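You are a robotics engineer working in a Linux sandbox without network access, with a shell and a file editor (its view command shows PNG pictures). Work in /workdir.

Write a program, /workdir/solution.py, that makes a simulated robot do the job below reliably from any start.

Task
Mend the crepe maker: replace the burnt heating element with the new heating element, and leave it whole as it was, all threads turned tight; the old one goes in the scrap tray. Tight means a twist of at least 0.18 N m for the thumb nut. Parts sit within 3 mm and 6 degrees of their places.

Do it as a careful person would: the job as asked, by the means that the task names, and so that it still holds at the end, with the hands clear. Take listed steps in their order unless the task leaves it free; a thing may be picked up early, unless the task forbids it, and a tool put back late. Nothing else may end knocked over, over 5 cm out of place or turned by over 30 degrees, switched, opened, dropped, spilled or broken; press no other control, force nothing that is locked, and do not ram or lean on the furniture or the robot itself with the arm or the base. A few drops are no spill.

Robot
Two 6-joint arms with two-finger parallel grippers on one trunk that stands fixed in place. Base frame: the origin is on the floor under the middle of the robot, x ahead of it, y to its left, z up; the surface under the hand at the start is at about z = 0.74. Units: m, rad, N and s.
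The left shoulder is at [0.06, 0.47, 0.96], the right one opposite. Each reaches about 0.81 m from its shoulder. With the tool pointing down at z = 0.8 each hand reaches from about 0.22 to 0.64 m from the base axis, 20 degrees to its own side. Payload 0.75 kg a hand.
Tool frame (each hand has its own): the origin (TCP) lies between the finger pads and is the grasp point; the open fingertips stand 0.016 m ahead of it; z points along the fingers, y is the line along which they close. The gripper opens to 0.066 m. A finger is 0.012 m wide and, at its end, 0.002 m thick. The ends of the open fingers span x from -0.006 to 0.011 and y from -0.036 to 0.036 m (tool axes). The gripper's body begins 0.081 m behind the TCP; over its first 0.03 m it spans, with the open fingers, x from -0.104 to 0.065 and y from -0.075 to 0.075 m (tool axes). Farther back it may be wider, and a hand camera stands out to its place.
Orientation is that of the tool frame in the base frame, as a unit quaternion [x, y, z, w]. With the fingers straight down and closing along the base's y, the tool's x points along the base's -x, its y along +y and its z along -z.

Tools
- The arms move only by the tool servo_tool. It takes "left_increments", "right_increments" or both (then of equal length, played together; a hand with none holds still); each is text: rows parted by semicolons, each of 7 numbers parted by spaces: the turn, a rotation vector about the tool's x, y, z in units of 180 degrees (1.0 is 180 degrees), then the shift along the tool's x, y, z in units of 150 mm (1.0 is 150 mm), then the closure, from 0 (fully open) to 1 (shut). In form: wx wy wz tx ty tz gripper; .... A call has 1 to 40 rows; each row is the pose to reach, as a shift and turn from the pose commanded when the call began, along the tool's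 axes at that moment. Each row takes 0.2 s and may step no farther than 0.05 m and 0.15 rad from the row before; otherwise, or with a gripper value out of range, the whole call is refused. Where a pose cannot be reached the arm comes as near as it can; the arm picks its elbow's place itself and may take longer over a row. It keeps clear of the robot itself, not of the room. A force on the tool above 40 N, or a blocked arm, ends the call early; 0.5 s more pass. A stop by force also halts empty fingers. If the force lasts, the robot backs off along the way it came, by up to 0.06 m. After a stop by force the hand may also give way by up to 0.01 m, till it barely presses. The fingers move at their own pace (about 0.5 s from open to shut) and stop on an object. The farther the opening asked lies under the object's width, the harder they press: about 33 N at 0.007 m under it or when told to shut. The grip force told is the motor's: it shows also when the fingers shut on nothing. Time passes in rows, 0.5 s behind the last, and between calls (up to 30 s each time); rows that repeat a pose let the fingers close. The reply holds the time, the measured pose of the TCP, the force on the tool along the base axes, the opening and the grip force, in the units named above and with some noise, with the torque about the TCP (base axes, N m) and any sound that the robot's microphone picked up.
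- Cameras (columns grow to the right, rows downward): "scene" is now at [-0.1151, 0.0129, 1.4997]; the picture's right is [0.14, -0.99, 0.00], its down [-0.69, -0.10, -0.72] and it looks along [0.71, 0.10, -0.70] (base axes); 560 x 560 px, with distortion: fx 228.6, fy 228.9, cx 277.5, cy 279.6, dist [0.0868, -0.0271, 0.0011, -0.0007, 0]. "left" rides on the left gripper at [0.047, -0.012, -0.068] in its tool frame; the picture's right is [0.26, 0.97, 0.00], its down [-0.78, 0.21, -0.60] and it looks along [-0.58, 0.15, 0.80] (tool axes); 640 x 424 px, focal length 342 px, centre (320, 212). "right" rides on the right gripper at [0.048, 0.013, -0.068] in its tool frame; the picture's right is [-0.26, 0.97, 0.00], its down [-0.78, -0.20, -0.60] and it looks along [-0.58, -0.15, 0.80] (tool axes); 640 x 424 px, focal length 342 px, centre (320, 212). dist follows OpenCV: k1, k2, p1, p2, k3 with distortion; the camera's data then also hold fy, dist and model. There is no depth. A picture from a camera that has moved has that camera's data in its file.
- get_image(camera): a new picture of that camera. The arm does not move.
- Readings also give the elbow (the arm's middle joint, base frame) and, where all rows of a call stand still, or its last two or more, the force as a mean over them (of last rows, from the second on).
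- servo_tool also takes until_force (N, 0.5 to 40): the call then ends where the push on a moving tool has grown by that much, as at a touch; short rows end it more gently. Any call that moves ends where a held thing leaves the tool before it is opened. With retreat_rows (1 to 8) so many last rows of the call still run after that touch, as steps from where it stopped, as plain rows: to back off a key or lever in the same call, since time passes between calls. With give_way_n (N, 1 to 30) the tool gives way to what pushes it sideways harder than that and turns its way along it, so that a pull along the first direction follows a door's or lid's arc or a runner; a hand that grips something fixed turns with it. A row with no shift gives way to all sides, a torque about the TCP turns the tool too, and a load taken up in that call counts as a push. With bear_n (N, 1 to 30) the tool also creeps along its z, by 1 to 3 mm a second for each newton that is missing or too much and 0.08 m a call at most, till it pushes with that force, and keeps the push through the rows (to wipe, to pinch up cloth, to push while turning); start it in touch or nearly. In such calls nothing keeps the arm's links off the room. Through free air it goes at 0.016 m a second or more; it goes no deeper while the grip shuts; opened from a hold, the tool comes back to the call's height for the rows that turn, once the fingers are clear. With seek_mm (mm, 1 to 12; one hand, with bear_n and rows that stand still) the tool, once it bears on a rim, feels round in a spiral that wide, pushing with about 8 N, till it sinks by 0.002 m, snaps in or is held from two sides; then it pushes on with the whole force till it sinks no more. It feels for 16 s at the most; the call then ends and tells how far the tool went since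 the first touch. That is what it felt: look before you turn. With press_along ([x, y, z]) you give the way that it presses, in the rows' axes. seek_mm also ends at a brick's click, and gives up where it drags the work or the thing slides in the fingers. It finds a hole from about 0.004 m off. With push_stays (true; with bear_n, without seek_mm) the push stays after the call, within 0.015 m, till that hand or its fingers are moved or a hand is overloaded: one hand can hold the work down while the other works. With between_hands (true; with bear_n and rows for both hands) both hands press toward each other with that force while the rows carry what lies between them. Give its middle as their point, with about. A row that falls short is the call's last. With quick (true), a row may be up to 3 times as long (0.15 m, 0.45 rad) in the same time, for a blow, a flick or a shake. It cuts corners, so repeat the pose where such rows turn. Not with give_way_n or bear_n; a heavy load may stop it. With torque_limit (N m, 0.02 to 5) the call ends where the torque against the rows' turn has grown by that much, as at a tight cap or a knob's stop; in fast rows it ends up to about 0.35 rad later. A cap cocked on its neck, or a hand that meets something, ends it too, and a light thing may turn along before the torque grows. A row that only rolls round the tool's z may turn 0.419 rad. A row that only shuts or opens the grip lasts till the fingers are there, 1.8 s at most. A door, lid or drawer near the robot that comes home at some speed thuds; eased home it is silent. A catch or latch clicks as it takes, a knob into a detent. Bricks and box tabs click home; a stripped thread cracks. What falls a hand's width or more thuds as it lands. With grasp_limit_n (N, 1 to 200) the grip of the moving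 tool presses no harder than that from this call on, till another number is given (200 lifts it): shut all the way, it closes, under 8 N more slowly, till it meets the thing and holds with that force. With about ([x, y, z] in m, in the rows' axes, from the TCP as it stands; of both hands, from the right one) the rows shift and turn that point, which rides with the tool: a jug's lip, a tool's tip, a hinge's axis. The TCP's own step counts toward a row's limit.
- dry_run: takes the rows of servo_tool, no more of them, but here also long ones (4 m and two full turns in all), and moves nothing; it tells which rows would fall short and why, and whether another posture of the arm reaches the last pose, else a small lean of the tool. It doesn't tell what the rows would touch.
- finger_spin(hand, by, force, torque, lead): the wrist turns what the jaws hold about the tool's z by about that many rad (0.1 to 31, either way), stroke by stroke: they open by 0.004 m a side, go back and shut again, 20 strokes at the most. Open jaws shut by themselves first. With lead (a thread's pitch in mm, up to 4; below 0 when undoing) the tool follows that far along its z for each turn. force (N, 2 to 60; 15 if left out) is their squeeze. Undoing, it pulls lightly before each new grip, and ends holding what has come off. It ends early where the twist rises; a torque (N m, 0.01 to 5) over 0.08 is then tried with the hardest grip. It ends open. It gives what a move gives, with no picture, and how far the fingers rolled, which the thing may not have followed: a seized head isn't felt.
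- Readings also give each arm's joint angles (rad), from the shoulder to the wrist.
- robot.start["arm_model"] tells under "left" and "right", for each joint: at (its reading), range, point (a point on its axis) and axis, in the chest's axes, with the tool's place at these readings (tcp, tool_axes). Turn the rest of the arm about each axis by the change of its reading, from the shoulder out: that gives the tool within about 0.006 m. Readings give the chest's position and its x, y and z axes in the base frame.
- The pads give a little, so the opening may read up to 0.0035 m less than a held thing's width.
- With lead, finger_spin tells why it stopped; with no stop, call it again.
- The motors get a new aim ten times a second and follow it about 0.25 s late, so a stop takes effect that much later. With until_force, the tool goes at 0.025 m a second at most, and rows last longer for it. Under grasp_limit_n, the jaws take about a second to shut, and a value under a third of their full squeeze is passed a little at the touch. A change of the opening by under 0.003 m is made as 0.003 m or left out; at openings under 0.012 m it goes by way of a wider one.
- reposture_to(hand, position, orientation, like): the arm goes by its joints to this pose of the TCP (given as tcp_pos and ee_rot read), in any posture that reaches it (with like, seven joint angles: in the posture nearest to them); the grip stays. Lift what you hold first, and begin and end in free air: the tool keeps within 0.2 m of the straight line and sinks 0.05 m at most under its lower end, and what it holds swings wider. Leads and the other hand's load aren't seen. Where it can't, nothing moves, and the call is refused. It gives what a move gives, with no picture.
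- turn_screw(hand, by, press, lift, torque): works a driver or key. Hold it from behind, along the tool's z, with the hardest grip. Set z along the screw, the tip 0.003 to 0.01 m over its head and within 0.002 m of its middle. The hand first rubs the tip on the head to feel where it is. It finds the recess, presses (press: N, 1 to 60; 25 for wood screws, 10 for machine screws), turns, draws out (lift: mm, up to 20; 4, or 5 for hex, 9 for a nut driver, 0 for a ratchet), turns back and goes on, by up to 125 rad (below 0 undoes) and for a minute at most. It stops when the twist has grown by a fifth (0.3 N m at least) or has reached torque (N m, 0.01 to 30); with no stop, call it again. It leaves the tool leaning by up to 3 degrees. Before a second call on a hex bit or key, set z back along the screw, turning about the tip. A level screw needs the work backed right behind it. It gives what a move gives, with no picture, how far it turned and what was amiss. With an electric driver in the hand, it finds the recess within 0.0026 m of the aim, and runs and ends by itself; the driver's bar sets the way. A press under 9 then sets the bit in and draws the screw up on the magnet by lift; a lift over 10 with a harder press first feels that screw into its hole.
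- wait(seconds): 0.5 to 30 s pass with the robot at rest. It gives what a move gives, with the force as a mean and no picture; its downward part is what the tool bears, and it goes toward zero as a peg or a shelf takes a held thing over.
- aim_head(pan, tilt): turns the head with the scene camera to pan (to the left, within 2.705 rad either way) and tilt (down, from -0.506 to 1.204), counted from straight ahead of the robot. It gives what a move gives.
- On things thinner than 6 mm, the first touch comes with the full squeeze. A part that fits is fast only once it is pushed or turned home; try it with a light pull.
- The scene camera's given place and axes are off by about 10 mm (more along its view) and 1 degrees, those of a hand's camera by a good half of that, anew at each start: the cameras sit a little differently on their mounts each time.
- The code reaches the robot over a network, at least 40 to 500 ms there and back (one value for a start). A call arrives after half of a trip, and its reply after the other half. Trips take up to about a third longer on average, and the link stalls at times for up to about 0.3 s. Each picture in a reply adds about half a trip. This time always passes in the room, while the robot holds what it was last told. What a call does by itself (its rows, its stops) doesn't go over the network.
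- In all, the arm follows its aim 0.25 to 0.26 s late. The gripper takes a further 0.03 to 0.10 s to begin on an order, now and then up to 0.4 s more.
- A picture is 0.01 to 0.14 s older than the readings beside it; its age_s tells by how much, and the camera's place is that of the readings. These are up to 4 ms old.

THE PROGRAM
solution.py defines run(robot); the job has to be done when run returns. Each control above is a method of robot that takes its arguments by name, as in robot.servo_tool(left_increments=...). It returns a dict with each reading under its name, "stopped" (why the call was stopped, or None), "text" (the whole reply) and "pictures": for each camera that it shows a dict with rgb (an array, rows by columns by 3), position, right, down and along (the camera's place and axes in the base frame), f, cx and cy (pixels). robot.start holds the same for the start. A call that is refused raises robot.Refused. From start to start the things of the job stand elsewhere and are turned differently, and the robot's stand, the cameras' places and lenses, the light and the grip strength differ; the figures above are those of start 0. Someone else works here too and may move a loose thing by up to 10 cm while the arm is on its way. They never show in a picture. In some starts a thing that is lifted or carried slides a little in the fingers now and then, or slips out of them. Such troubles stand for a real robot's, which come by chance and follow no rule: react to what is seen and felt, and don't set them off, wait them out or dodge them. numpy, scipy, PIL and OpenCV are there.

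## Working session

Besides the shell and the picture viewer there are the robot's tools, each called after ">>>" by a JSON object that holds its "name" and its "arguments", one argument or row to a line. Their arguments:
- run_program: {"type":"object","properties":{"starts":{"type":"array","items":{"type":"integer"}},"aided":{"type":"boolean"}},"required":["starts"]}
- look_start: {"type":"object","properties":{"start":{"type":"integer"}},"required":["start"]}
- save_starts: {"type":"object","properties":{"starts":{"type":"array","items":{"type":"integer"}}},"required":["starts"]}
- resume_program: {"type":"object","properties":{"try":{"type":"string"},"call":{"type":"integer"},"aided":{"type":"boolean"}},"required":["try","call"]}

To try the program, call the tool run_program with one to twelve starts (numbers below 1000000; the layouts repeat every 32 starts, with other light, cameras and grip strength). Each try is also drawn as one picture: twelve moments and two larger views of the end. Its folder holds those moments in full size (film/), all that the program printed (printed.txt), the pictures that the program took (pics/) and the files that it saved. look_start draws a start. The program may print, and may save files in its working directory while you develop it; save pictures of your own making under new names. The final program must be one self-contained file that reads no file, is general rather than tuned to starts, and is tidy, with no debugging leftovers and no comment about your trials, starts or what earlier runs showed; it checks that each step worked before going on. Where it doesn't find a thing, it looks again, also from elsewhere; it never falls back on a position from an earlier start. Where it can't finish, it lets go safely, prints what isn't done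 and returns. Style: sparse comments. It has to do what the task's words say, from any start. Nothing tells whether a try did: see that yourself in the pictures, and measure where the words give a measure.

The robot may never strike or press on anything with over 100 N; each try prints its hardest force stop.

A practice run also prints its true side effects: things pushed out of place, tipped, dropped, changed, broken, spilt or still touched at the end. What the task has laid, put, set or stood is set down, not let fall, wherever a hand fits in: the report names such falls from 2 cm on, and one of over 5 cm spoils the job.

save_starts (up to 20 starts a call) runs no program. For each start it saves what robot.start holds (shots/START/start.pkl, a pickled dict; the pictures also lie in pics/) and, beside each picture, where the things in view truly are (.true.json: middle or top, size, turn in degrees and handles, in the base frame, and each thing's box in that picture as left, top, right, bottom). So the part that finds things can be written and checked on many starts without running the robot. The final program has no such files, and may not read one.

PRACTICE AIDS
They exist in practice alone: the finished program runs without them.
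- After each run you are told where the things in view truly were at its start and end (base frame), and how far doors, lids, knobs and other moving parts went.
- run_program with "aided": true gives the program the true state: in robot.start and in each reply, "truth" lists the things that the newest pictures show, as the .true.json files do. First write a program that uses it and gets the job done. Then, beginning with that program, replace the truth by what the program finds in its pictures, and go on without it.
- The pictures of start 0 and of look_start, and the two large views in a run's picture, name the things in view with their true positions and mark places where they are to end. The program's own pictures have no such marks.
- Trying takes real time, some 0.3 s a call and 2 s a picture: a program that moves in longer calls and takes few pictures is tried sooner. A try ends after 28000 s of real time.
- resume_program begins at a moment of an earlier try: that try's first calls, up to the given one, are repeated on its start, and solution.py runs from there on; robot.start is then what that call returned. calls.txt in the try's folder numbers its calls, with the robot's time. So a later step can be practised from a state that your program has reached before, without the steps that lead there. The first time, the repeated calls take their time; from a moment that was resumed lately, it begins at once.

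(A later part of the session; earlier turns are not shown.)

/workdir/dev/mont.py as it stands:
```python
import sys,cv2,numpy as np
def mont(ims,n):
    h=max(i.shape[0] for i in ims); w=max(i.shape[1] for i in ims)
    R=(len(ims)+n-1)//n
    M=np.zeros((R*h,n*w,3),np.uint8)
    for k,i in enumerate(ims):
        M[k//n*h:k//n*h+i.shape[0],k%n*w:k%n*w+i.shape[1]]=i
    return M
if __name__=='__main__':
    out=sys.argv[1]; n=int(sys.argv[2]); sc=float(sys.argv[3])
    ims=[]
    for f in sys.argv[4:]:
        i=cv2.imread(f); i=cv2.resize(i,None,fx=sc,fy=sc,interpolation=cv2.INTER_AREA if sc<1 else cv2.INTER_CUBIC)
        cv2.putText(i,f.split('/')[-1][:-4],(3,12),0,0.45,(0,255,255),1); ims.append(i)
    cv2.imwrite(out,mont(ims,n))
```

```bash
cd /workdir; cut -c1-330 runs/005_start0/printed.txt | head -8; ls runs/005_start0/pics/*.png | wc -l; F=($(ls runs/005_start0/pics/*.png | grep -v 000_)); python3 dev/mont.py pics/a.png 3 1 ${F[@]:0:6} ${F[@]:14:3}; python3 dev/mont.py pics/b.png 2 1.4 ${F[@]:9:4}
```

```text
move right [ 0.3537 -0.2984  1.047 ] err [ 3.7  1.6 -3. ] [ 0.3  0.5 -0.2] F [5.8, 3.7, 1.7] T [-0.08, 0.08, -0.11] op 0.066 0.2  
move left [0.4002 0.317  0.9658] err [ 1.  -4.1 -0.7] [0.2 0.7 0. ] F [7.2, -4.0, 0.1] T [0.07, 0.03, 0.05] op 0.066 0.1  
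move left [0.4219 0.3233 0.917 ] err [ 0.2 -3.4  5.8] [-0.5 -0.5 -0.1] F [0.7, -1.1, 2.0] T [0.06, 0.01, 0.08] op 0.066 0.1  
move left [0.3879 0.3259 0.9067] err [ 2.6  0.1 -0.7] [0.2 0.5 0.5] F [5.4, -2.5, -1.7] T [0.04, 0.06, -0.03] op 0.066 0.0  
move left [0.3562 0.3237 0.8845] err [ 4.5 -0.2  4.5] [-0.6 -0.6  0.3] F [1.5, 0.6, 3.3] T [-0.04, 0.09, -0.02] op 0.066 0.1  
move left [0.3596 0.3467 0.8804] err [ -3.  -20.4   0.4] [-0.2 -0.4 13.3] F [3.6, -3.6, -3.9] T [-0.01, -0.08, -0.03] op 0.066 0.0  left hand out of reach, approached as far as the arm can: row 5 (row 5: joint 6 at its end (1 is at the shoulder); short by 0.011 m and 0.14 rad)
move left [0.3561 0.3486 0.8782] err [-46.4 -31.2 -21.8] [-11.3 -12.   46.5] F [-1.1, -0.1, -5.1] T [-0.03, -0.09, 0.04] op 0.066 0.0  left hand out of reach, approached as far as the arm can: row 1 (row 1: joint 4, 6 at its end (1 is at the shoulder); short by 0.007 m and 0.087 rad)
move left [0.3564 0.3463 0.8795] err [ -49.    82.1 -187. ] [-31.9 -32.1  43.4] F [-1.2, -1.3, -5.5] T [0.02, -0.11, -0.04] op 0.066 0.1  left hand out of reach, approached as far as the arm can: row 1 (row 1: joint 4, 6 at its end (1 is at the shoulder); short by 0.018 m and 0.105 rad)
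20
```

View /workdir/pics/a.png

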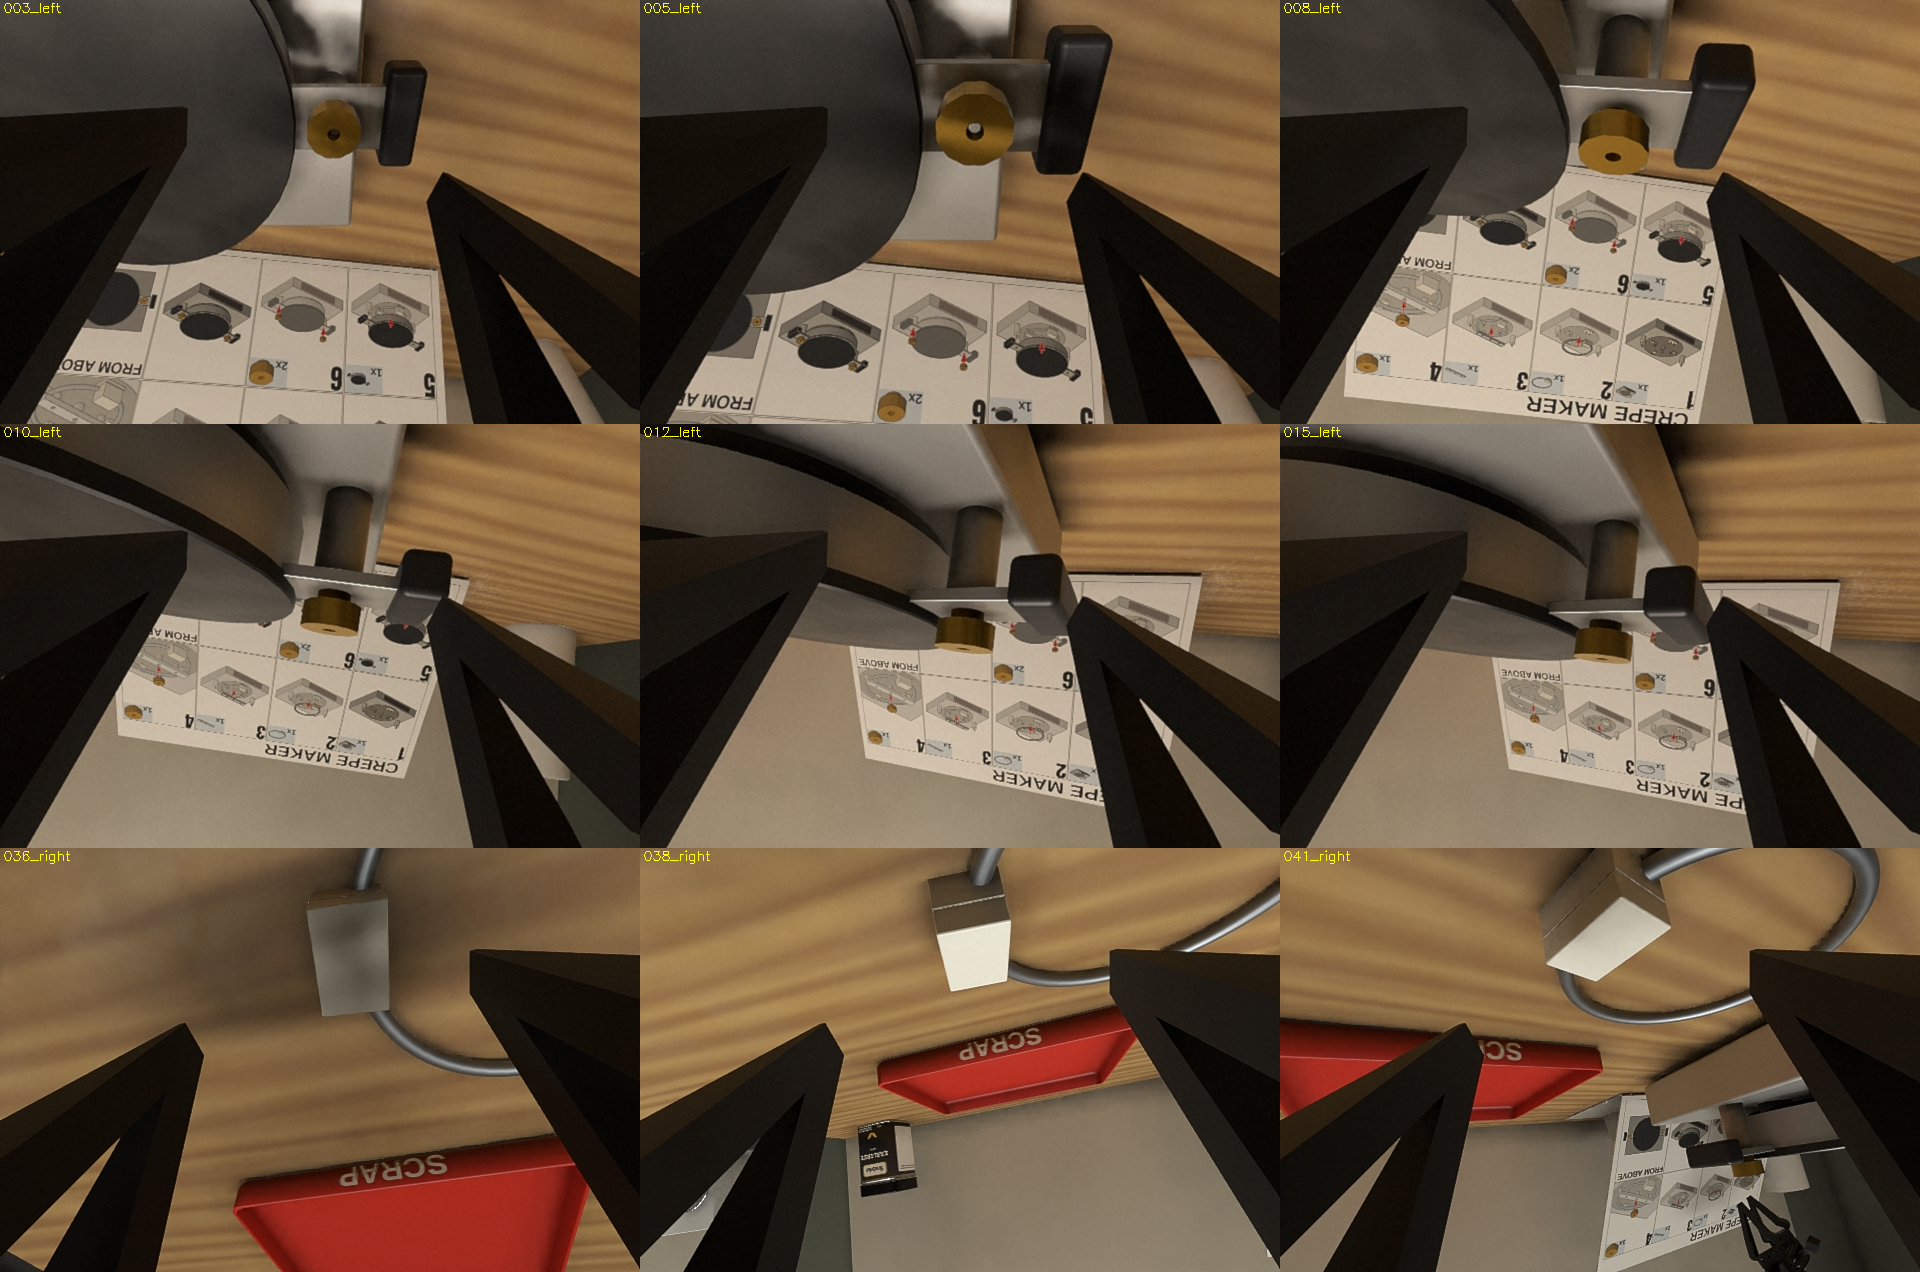

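View /workdir/pics/b.png

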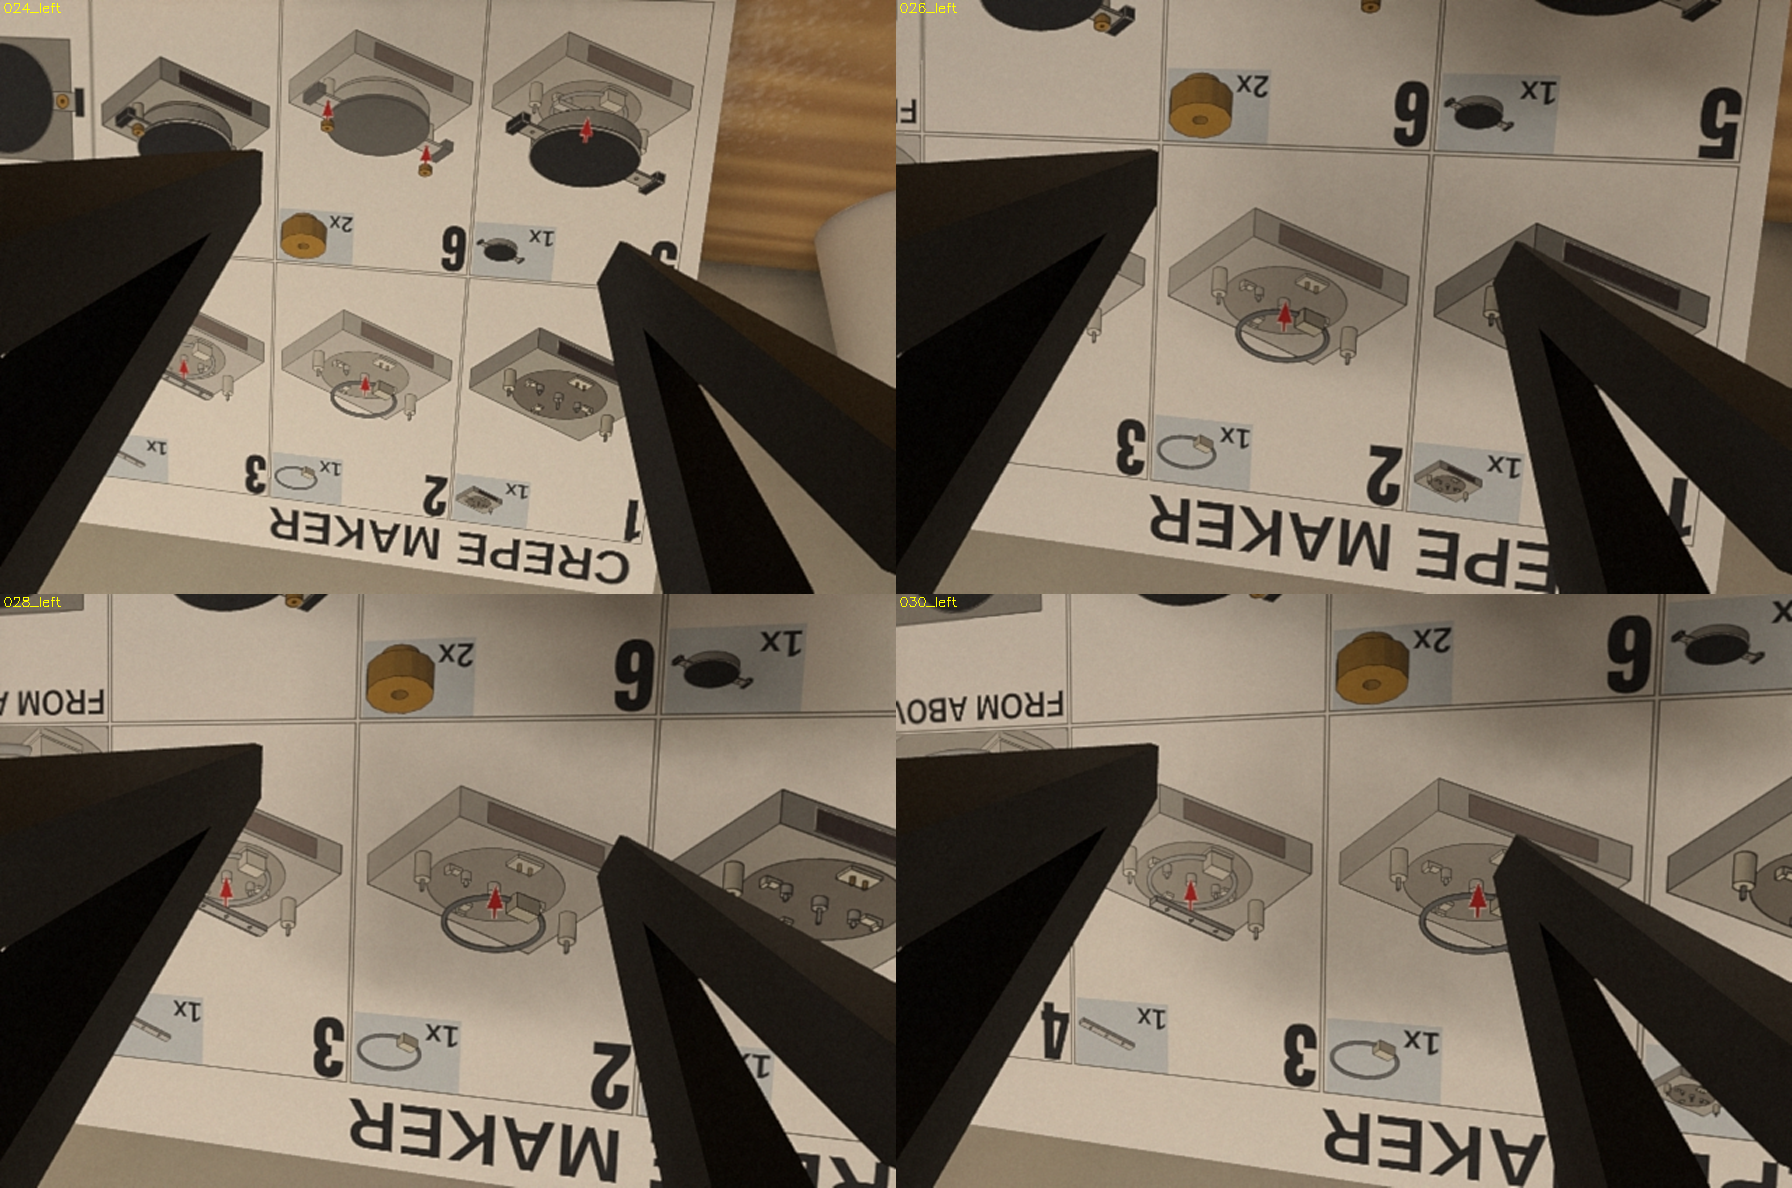

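```bash
cd /workdir; python3 - <<'E'
import pickle
L=pickle.load(open('runs/005_start0/log.pkl','rb'))
for l in L: print(l['r']['left_joint angles'], l['r']['right_joint angles'], l['r']['clock'])
print(L[5]['r']['text']); print(L[5]['r'].keys())
E
```

```text
[0.501, 0.183, 0.0, 1.422, 0.003, 1.553, 0.499] [0.524, -0.061, 0.0, 1.686, 0.009, 1.52, 0.525] 2.5
[0.421, 0.098, 0.0, 1.768, 0.003, 1.288, 0.421] [0.524, -0.061, 0.0, 1.688, 0.009, 1.518, 0.524] 3.7
[0.384, 0.195, 0.0, 1.808, 0.003, 1.129, 0.379] [0.524, -0.063, 0.0, 1.688, 0.009, 1.518, 0.524] 5.0
[0.555, -0.079, 0.0, 2.297, -0.499, 0.559, 0.941] [0.524, -0.063, 0.0, 1.689, 0.009, 1.518, 0.524] 6.7
[0.766, -0.089, 0.0, 2.597, -1.6, 0.524, 2.201] [0.524, -0.063, 0.0, 1.689, 0.01, 1.518, 0.524] 8.1
[0.408, -0.164, 0.0, 2.702, -3.002, 0.202, 3.033] [0.524, -0.063, 0.0, 1.689, 0.01, 1.518, 0.524] 9.9
[0.401, -0.171, 0.0, 2.702, -3.016, 0.169, 3.026] [0.524, -0.065, 0.0, 1.689, 0.01, 1.518, 0.524] 10.8
[0.403, -0.176, 0.0, 2.69, -3.058, 0.141, 3.053] [0.524, -0.065, 0.0, 1.691, 0.01, 1.518, 0.524] 11.6
[0.41, -0.209, 0.0, 2.649, -2.791, 0.04, 2.801] [0.524, -0.065, 0.0, 1.691, 0.01, 1.518, 0.524] 12.8
[0.41, -0.211, 0.0, 2.644, -2.702, 0.026, 2.712] [0.522, -0.065, 0.0, 1.691, 0.01, 1.518, 0.524] 14.0
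[0.126, 0.272, 0.0, 1.733, -3.058, -0.548, 3.056] [0.522, -0.065, 0.0, 1.691, 0.01, 1.518, 0.524] 16.5
[0.134, 0.569, 0.0, 1.178, -3.06, -0.864, 3.061] [0.522, -0.066, 0.0, 1.691, 0.01, 1.518, 0.524] 18.0
[0.185, 0.656, 0.0, 1.012, -3.06, -0.956, 3.061] [0.522, -0.066, 0.0, 1.691, 0.01, 1.518, 0.524] 19.1
[0.222, 0.709, 0.0, 0.922, -3.06, -0.997, 3.061] [0.522, -0.066, 0.0, 1.693, 0.01, 1.518, 0.524] 20.2
[0.222, 0.703, 0.0, 0.956, -3.065, -1.0, 3.061] [0.522, -0.066, 0.0, 1.693, 0.01, 1.518, 0.522] 21.1
[0.222, 0.702, 0.0, 0.958, -3.065, -1.0, 3.061] [0.99, 0.415, 0.0, 1.473, 0.002, 1.257, 0.984] 23.5
[0.222, 0.702, 0.0, 0.958, -3.065, -1.0, 3.061] [0.826, 0.419, 0.0, 1.808, 0.002, 0.906, 0.826] 25.1
[0.222, 0.7, 0.0, 0.958, -3.065, -1.0, 3.061] [1.21, 0.319, 0.0, 2.196, -1.025, 0.658, 2.059] 27.1
[0.222, 0.7, 0.0, 0.96, -3.065, -1.0, 3.061] [0.82, 0.185, 0.0, 2.461, -3.03, 0.11, 3.026] 29.5
clock: 9.9
left_tcp_pos: [0.3596, 0.3467, 0.8804]
left_ee_rot: [0.168, 0.904, -0.072, 0.386]
left_force: [3.6, -3.6, -3.9]
left_wrist_torque: [-0.01, -0.08, -0.03]
left_opening: 0.066
left_grip_force: 0.0
left_joint angles: [0.408, -0.164, 0.0, 2.702, -3.002, 0.202, 3.033]
left_elbow: [0.0689, 0.4661, 1.2659]
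left hand out of reach, approached as far as the arm can: row 5 (row 5: joint 6 at its end (1 is at the shoulder); short by 0.011 m and 0.14 rad)
right_tcp_pos: [0.353, -0.2987, 1.0469]
right_ee_rot: [0.001, 1.0, 0.004, -0.004]
right_force: [5.2, 3.4, 1.3]
right_wrist_torque: [-0.07, 0.03, -0.1]
right_opening: 0.066
right_grip_force: 0.0
right_joint angles: [0.524, -0.063, 0.0, 1.689, 0.01, 1.518, 0.524]
right_elbow: [0.0951, -0.4498, 1.263]
left joints allow a turn about the tool's z of: [6.109, 0.0]
chest position: [-0.0, -0.0001, 0.96]
chest axes: [[1.0, 0.0, 0.0], [0.0, 1.0, 0.0], [0.0, 0.0, 1.0]]
head pan, tilt: [0.14, 0.771]
dict_keys(['stopped', 'text', 'clock', 'left_tcp_pos', 'left_ee_rot', 'left_force', 'left_wrist_torque', 'left_opening', 'left_grip_force', 'left_joint angles', 'left_elbow', 'left hand out of reach, approached as far as the arm can', 'right_tcp_pos', 'right_ee_rot', 'right_force', 'right_wrist_torque', 'right_opening', 'right_grip_force', 'right_joint angles', 'right_elbow', "left joints allow a turn about the tool's z of", 'chest position', 'chest axes', 'head pan, tilt', 'truth'])
```

```bash
cd /workdir; python3 - <<'E'
import pickle,cv2,numpy as np,sys
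sys.path.insert(0,'dev'); from mont import mont
from scipy.spatial.transform import Rotation as Rot
np.set_printoptions(precision=4,suppress=True)
out=[]
for h in ('left','right'):
    acc=np.zeros((424,640),np.float32)
    for s in range(32):
        d=pickle.load(open(f'shots/{s}/start.pkl','rb'))
        p=d['pictures'][h]
        acc+=(cv2.GaussianBlur(p['rgb'],(0,0),1).max(2)<32)
        R=Rot.from_quat(d[h+'_ee_rot']).as_matrix()
        if s<6: print(h,s,p['f'],p['cx'],p['cy'],R.T@(p['position']-np.array(d[h+'_tcp_pos'])),R.T@p['right'],R.T@p['along'],d['pictures']['scene']['f'],d['pictures']['scene']['dist'])
    out.append(cv2.cvtColor((acc*255/32).astype(np.uint8),cv2.COLOR_GRAY2BGR))
for s in (3,7,19,22):
    d=pickle.load(open(f'shots/{s}/start.pkl','rb'))
    for h in ('left','right'):
        im=d['pictures'][h]['rgb'][...,::-1]
        out.append((255*(im/255.)**0.5).astype(np.uint8))
cv2.imwrite('pics/a.png',mont(out[:6],2))
E
```

```text
left 0 342.2 320.0 212.0 [ 0.0485 -0.0115 -0.0682] [ 0.2552  0.967  -0.0006] [-0.5761  0.1525  0.8031] 228.6 [ 0.0868 -0.0271  0.0011 -0.0007  0.    ]
left 1 342.2 320.0 212.0 [ 0.0468 -0.0137 -0.0684] [0.2575 0.9663 0.0013] [-0.5775  0.1529  0.802 ] 271.4 [ 0.0868 -0.0271  0.0011 -0.0007  0.    ]
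left 2 342.2 320.0 212.0 [ 0.0478 -0.0139 -0.0681] [ 0.258   0.9661 -0.0012] [-0.5751  0.1547  0.8032] 226.2 [ 0.0868 -0.0271  0.0011 -0.0007  0.    ]
left 3 342.2 320.0 212.0 [ 0.0481 -0.0131 -0.0681] [0.257  0.9664 0.0003] [-0.5754  0.1528  0.8035] 275.7 [ 0.0868 -0.0271  0.0011 -0.0007  0.    ]
left 4 342.2 320.0 212.0 [ 0.047  -0.0133 -0.0685] [0.2549 0.9669 0.0021] [-0.5784  0.1506  0.8018] 224.1 [ 0.0868 -0.0271  0.0011 -0.0007  0.    ]
left 5 342.2 320.0 212.0 [ 0.047  -0.0134 -0.0681] [ 0.2572  0.9663 -0.0008] [-0.5754  0.1538  0.8032] 219.8 [ 0.0868 -0.0271  0.0011 -0.0007  0.    ]
right 0 342.2 320.0 212.0 [ 0.0476  0.0123 -0.0678] [-0.2556  0.9668 -0.0007] [-0.576  -0.1517  0.8032] 228.6 [ 0.0868 -0.0271  0.0011 -0.0007  0.    ]
right 1 342.2 320.0 212.0 [ 0.0474  0.013  -0.0681] [-0.255   0.967  -0.0002] [-0.578  -0.1523  0.8018] 271.4 [ 0.0868 -0.0271  0.0011 -0.0007  0.    ]
right 2 342.2 320.0 212.0 [ 0.0472  0.0127 -0.0679] [-0.2546  0.967   0.0001] [-0.5766 -0.1519  0.8028] 226.2 [ 0.0868 -0.0271  0.0011 -0.0007  0.    ]
right 3 342.2 320.0 212.0 [ 0.047   0.0126 -0.0677] [-0.2553  0.9669 -0.    ] [-0.5764 -0.1522  0.8029] 275.7 [ 0.0868 -0.0271  0.0011 -0.0007  0.    ]
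right 4 342.2 320.0 212.0 [ 0.0473  0.0128 -0.0679] [-0.2566  0.9665 -0.0003] [-0.5769 -0.1529  0.8023] 224.1 [ 0.0868 -0.0271  0.0011 -0.0007  0.    ]
right 5 342.2 320.0 212.0 [ 0.0474  0.013  -0.068 ] [-0.2555  0.9667 -0.0001] [-0.5769 -0.1524  0.8025] 219.8 [ 0.0868 -0.0271  0.0011 -0.0007  0.    ]
```

View /workdir/pics/a.png

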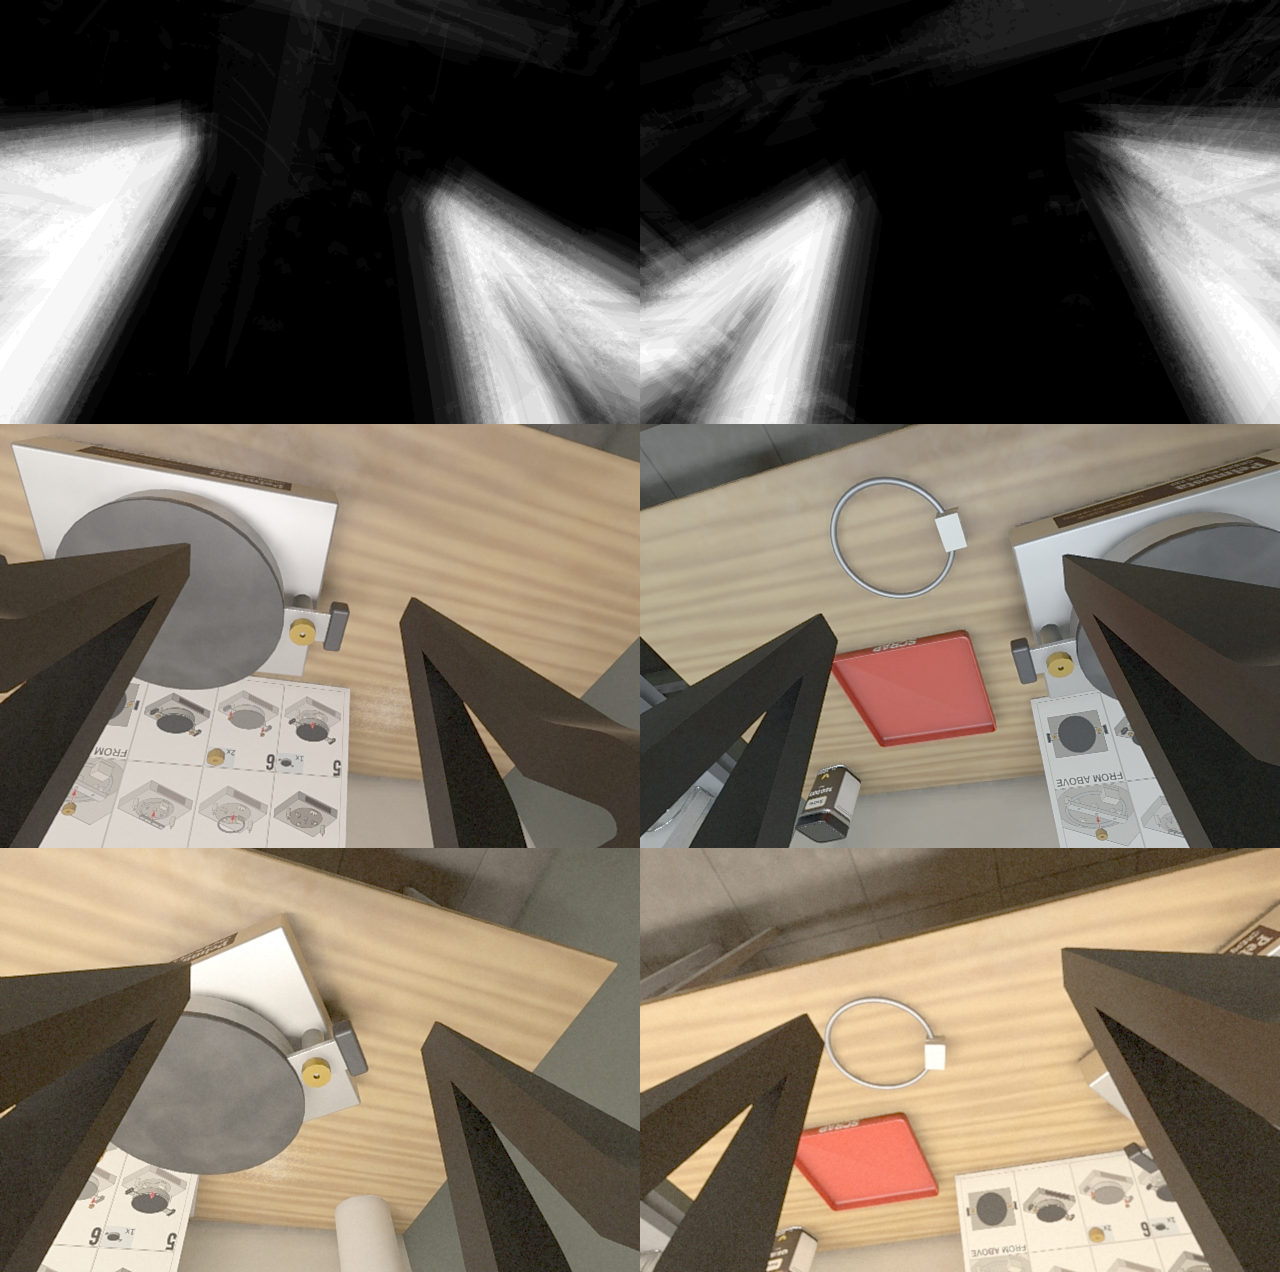

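```bash
cd /workdir; cat > dev/base1.py <<'E'
import numpy as np, cv2, pickle, json, os
from scipy.spatial.transform import Rotation as Rot
np.set_printoptions(precision=4, suppress=True, linewidth=200)
SIDE = {'left': 1.0, 'right': -1.0}
LO = np.array([-3.05, -1.81, 0.04, -3.05, -1.83, -3.05]); HI = np.array([3.05, 1.22, 3.1, 3.05, 2.19, 3.05])

def tf(p=(0, 0, 0), w=(0, 0, 0)):
    T = np.eye(4); T[:3, :3] = cv2.Rodrigues(np.array(w, float))[0]; T[:3, 3] = p
    return T
def inv(T):
    I = np.eye(4); I[:3, :3] = T[:3, :3].T; I[:3, 3] = -T[:3, :3].T @ T[:3, 3]
    return I
def rotvec(T): return Rot.from_matrix(T[:3, :3]).as_rotvec()
def rz(a): return tf(w=(0, 0, a))
def ry(a): return tf(w=(0, a, 0))
def down(p, yaw=0.0, pitch=0.0):
    return tf(p) @ rz(yaw) @ ry(np.pi - pitch)
def frames(h, q):
    s = -SIDE[h]
    A = [tf((0.06, 0.47 * SIDE[h], 0.96)) @ rz(s * q[0])]
    A.append(A[-1] @ ry(q[1]))
    A.append(A[-1] @ tf((0.05955, 0, 0.3)) @ ry(q[2]))
    A.append(A[-1] @ tf((0, 0, 0.2)) @ rz(s * q[3]))
    A.append(A[-1] @ tf((0, 0, 0.1)) @ ry(q[4]))
    A.append(A[-1] @ tf((0, 0, 0.1998)) @ rz(s * q[5]))
    return A
def fk(h, q): return frames(h, q)[-1]
def jac(h, q):
    A = frames(h, q); s = -SIDE[h]; J = np.zeros((6, 6))
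    for i in range(6):
        a = A[i][:3, 1] if i in (1, 2, 4) else s * A[i][:3, 2]
        J[:3, i] = np.cross(a, A[-1][:3, 3] - A[i][:3, 3]); J[3:, i] = a
    return J
def ik(h, T):
    s = -SIDE[h]
    w = T[:3, 3] - 0.1998 * T[:3, 2] - (0.06, 0.47 * SIDE[h], 0.96)
    a, b, off = np.hypot(0.05955, 0.3), 0.3, np.arctan2(0.05955, 0.3)
    d = np.linalg.norm(w); c = (d * d - a * a - b * b) / (2 * a * b)
    if abs(c) > 1: return None
    e = np.arccos(c)
    q1 = np.arctan2(np.hypot(w[0], w[1]), w[2]) - np.arctan2(b * np.sin(e), a + b * np.cos(e)) - off
    q0 = np.arctan2(w[1], w[0])
    R = (inv(rz(q0) @ ry(q1 + e + off)) @ T)
    q = np.array([s * q0, q1, e + off, s * np.arctan2(R[1, 2], R[0, 2]), np.arccos(np.clip(R[2, 2], -1, 1)), s * np.arctan2(R[2, 1], -R[2, 0])])
    return q if np.all(q > LO) and np.all(q < HI) else None

LOG = []
class Bot:
    def __init__(s, robot):
        s.r = robot; s.last = robot.start
        s.cmd = {h: s.pose(h) for h in SIDE}
        s.g = {h: float(np.clip(1 - s.last[h + '_opening'] / 0.066, 0, 1)) for h in s.cmd}
        for h in s.cmd:
            if s.last[h + '_grip_force'] > 3: s.g[h] = 1.0
        s.n = 0
    def pose(s, h):
        return tf(s.last[h + '_tcp_pos'], Rot.from_quat(s.last[h + '_ee_rot']).as_rotvec())
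    def q(s, h): return np.delete(np.array(s.last[h + '_joint angles']), 2)
    def call(s, name, **kw):
        r = getattr(s.r, name)(**kw)
        if 'left_tcp_pos' in r: s.last = r
        LOG.append(dict(name=name, kw=kw, cmd=dict(s.cmd), r={k: v for k, v in r.items() if k != 'pictures'}))
        return r
    def extra(s):
        return ' | '.join(l for l in s.last['text'].split('\n') if not l.startswith(('left_', 'right_', 'chest', 'head', 'clock')) and 'joints allow' not in l)
    def show(s, h, tag=''):
        T = s.pose(h); C = s.cmd[h]
        print(tag, h[0], T[:3, 3], 'e', np.round((T - C)[:3, 3] * 1e3, 1), np.round(np.degrees(rotvec(T @ inv(C))), 1), 'F', s.last[h + '_force'], 'T', s.last[h + '_wrist_torque'], 'op', s.last[h + '_opening'], s.last[h + '_grip_force'], s.last['stopped'] or '', s.extra())
    def text(s, h, Ts, g):
        I = inv(s.cmd[h]); gs = np.broadcast_to(g, len(Ts))
        return '; '.join(' '.join('%.6f' % v for v in (*(rotvec(I @ T) / np.pi), *((I @ T)[:3, 3] / 0.15), g)) for T, g in zip(Ts, gs))
    def play(s, paths, quiet=False, **kw):
        n = max(len(p) for p in paths.values())
        paths = {h: list(p) + [p[-1]] * (n - len(p)) for h, p in paths.items()}
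        for k in range(0, n, 40):
            rows = {h + '_increments': s.text(h, p[k:k + 40], s.g[h]) for h, p in paths.items()}
            for h, p in paths.items(): s.cmd[h] = p[k:k + 40][-1]
            s.call('servo_tool', **rows, **kw)
            bad = s.last['stopped'] or 'out of reach' in s.last['text']
            for h in paths:
                if not quiet or bad: s.show(h, 'mv')
                if bad: s.cmd[h] = s.pose(h)
            if bad: break
        return s.last
    def line(s, h, T, step=0.03, turn=0.12):
        A = s.cmd[h]; w = rotvec(inv(A) @ T); d = (T - A)[:3, 3]
        n = int(max(np.linalg.norm(d) / step, np.linalg.norm(w) / turn)) + 1
        return [tf(d * k / n) @ A @ tf(w=w * k / n) for k in range(1, n + 1)]
    def jpath(s, h, T):
        a = ik(h, s.cmd[h]); b = ik(h, T) if np.ndim(T) == 2 else np.array(T)
        if a is None: a = s.q(h)
        if b is None: print('NO IK', h, T[:3, 3]); return [s.cmd[h]]
        for n in range(1, 200):
            P = [s.cmd[h]] + [fk(h, a + (b - a) * k / n) for k in range(1, n + 1)]
            D = [inv(x) @ y for x, y in zip(P, P[1:])]
            if all(np.linalg.norm(d[:3, 3]) < 0.035 and np.linalg.norm(rotvec(d)) < 0.14 for d in D): return P[1:]
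    def move(s, h, T=None, g=None, step=0.03, hold=0, **kw):
        if g is not None: s.g[h] = g
        P = s.line(h, s.cmd[h] if T is None else T, step)
        return s.play({h: P + [P[-1]] * hold}, **kw)
    def jmove(s, h, T, g=None, **kw):
        if g is not None: s.g[h] = g
        return s.play({h: s.jpath(h, T)}, **kw)
    def pic(s, c):
        r = s.r.get_image(camera=c)
        p = r['pictures'][c]
        s.n += 1
        pickle.dump(dict(pic=p, cam=c, cmd=dict(s.cmd), last={k: v for k, v in s.last.items() if k != 'pictures'}, truth=r.get('truth')), open('v%03d.pkl' % s.n, 'wb'))
        return p
    def save(s):
        pickle.dump(LOG, open('log.pkl', 'wb'))

def view(h, target, dist, yaw, pitch, up=0.25):
    T = down((0, 0, 0), yaw, pitch); sg = SIDE[h]
    c = np.array([0.047, -0.012 * sg, -0.068]); a = np.array([-0.58, 0.15 * sg, 0.8]); d = np.array([-0.78, 0.21 * sg, -0.6])
    v = a - up * d; v /= np.linalg.norm(v)
    return tf(np.array(target) - T[:3, :3] @ (c + dist * v)) @ T
E
python3 - <<'E'
import sys; sys.path.insert(0,'/workdir/dev')
from base1 import *
L=pickle.load(open('/workdir/runs/005_start0/log.pkl','rb'))
for l in L[:5]+L[-3:]:
  for h in SIDE:
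    r=l['r'];q=np.delete(r[h+'_joint angles'],2);T=tf(r[h+'_tcp_pos'],Rot.from_quat(r[h+'_ee_rot']).as_rotvec())
    print((fk(h,q)-T)[:3,3]*1e3, np.degrees(rotvec(inv(T)@fk(h,q))), (ik(h,T)-q) if ik(h,T) is not None else None)
E
cat dev/base1.py > solution.py; cat >> solution.py <<'E'
def run(robot):
    b = Bot(robot)
    tr = {t['name']: t for t in robot.start['truth']}
    H = tr['crepe maker housing']; M = tf((*H['centre'][:2], 0.74)) @ rz(np.radians(H['yaw']))
    b.play({'left': b.jpath('left', down((0.36, 0.55, 0.95), 0.3)), 'right': b.jpath('right', down((0.36, -0.55, 0.95), -0.3))})
    b.pic('scene')
    for g in (0, 0.3, 0.6, 1.0):
        b.g = {h: g for h in SIDE}
        b.play({h: [b.cmd[h]] * 4 for h in SIDE})
        for h in SIDE: b.pic(h)
    b.g = {h: 0 for h in SIDE}
    rng = np.random.default_rng(int(H['centre'][0] * 1000))
    for base in ((0.36, 0.5, 0.98), (0.52, 0.22, 0.96)):
        q0 = {h: ik(h, down((base[0], base[1] * SIDE[h], base[2]))) for h in SIDE}
        b.play({h: b.jpath(h, q0[h]) for h in SIDE})
        for k in range(16):
            b.play({h: b.jpath(h, q0[h] + rng.normal(0, 0.02 if k < 10 else 0.008, 6)) for h in SIDE}, quiet=True)
    b.play({'left': b.jpath('left', down((0.4, 0.3, 1.0))), 'right': b.jpath('right', down((0.36, -0.4, 1.0), -0.3))})
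    for tgt, dist, yaw, pitch in (((0,0,.1), .3, -0.5, 0), ((0,0,.1), .3, 0.4, 0), ((0,0,.1), .3, -1.4, 0), ((0,0,.1), .28, -2.6, 0), ((0,0,.1), .25, -0.7, 0.3),
                                  ((-.12,0,.1), .2, -0.7, 0), ((-.12,0,.1), .16, 0.6, 0), ((-.12,0,.1), .16, 1.8, 0), ((-.12,0,.1), .16, -2.0, 0), ((.1,0,.1), .2, -0.8, 0.3), ((.12,0,.1), .18, -0.8, 0.5), ((0,-.05,.1), .3, -0.2, 0.2)):
        b.jmove('left', view('left', (M @ [*tgt, 1])[:3], dist, yaw, pitch))
        b.pic('left')
    b.save()
E
```

```text
[ 0.3578 -0.0039  0.7224] [ 0.0438 -0.124  -0.0044] [0.0002 0.0006 0.0017 0.0004 0.     0.0001]
[-0.1925  0.0879  0.0284] [-0.0037 -0.0311 -0.1449] [-0.0006  0.0007 -0.0007  0.0002  0.0005  0.0019]
[ 0.142  -0.0265 -0.1302] [ 0.0893  0.0287 -0.0484] [ 0.001  -0.0004  0.0001 -0.0017  0.0005  0.0006]
[ 0.179   0.1711 -0.3707] [ 0.1105 -0.0315 -0.0862] [-0.0013 -0.0012  0.0001  0.0019  0.0006  0.0001]
[ 0.3122 -0.2393  0.3236] [-0.1088  0.0067  0.0995] [-0.0012 -0.0012  0.0029  0.0019 -0.0025 -0.0002]
[0.0287 0.0843 0.1091] [ 0.0531 -0.1306 -0.0873] [-0.0013  0.0008 -0.0005  0.0019  0.0013  0.0001]
[-0.2693  0.6302 -0.1826] [ 0.0283  0.0968 -0.0116] [ 0.0023  0.001  -0.0013 -0.0041  0.0005  0.0053]
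[-0.0585  0.0761 -0.19  ] [ 0.0818 -0.081  -0.0868] [-0.0014  0.0003 -0.001   0.0019  0.0012 -0.    ]
[ 0.1167 -0.0836  0.147 ] [-0.0182 -0.0258  0.0154] [-0.0003 -0.0001  0.0006 -0.0008 -0.0007  0.0009]
[-0.0582  0.3489 -0.1881] [ 0.0323 -0.0524 -0.0837] [-0.0015 -0.0001 -0.0005  0.0009  0.0011 -0.0001]
[-0.1177 -0.1929 -0.3976] [-0.1022  0.1158  0.0192] [-0.0011 -0.0013  0.0017  3.1445  1.9978 -3.1438]
[-0.1494  0.3672 -0.1053] [ 0.035   0.0767 -0.0441] [-0.0006 -0.0013  0.0019 -0.0007 -0.0019  0.0006]
[ 0.1058 -0.0982  0.6636] [-0.1067  0.0015  0.0267] [-0.0008 -0.0002  0.0027  3.1444  1.9977 -3.1435]
[-0.1256  0.2177 -0.2661] [-0.0683 -0.008  -0.2051] [-0.0004 -0.0007 -0.0004  0.0021  0.0013  0.0011]
[-0.0901  0.1912 -0.5196] [-0.1022  0.1158  0.0192] [-0.0004 -0.0011  0.0009  3.1441  1.9983 -3.1429]
[ 0.1076 -0.0426 -0.0127] [0.024  0.0436 0.0201] [ 0.0001 -0.0001  0.0006 -0.0046  0.0013  0.0043]
```

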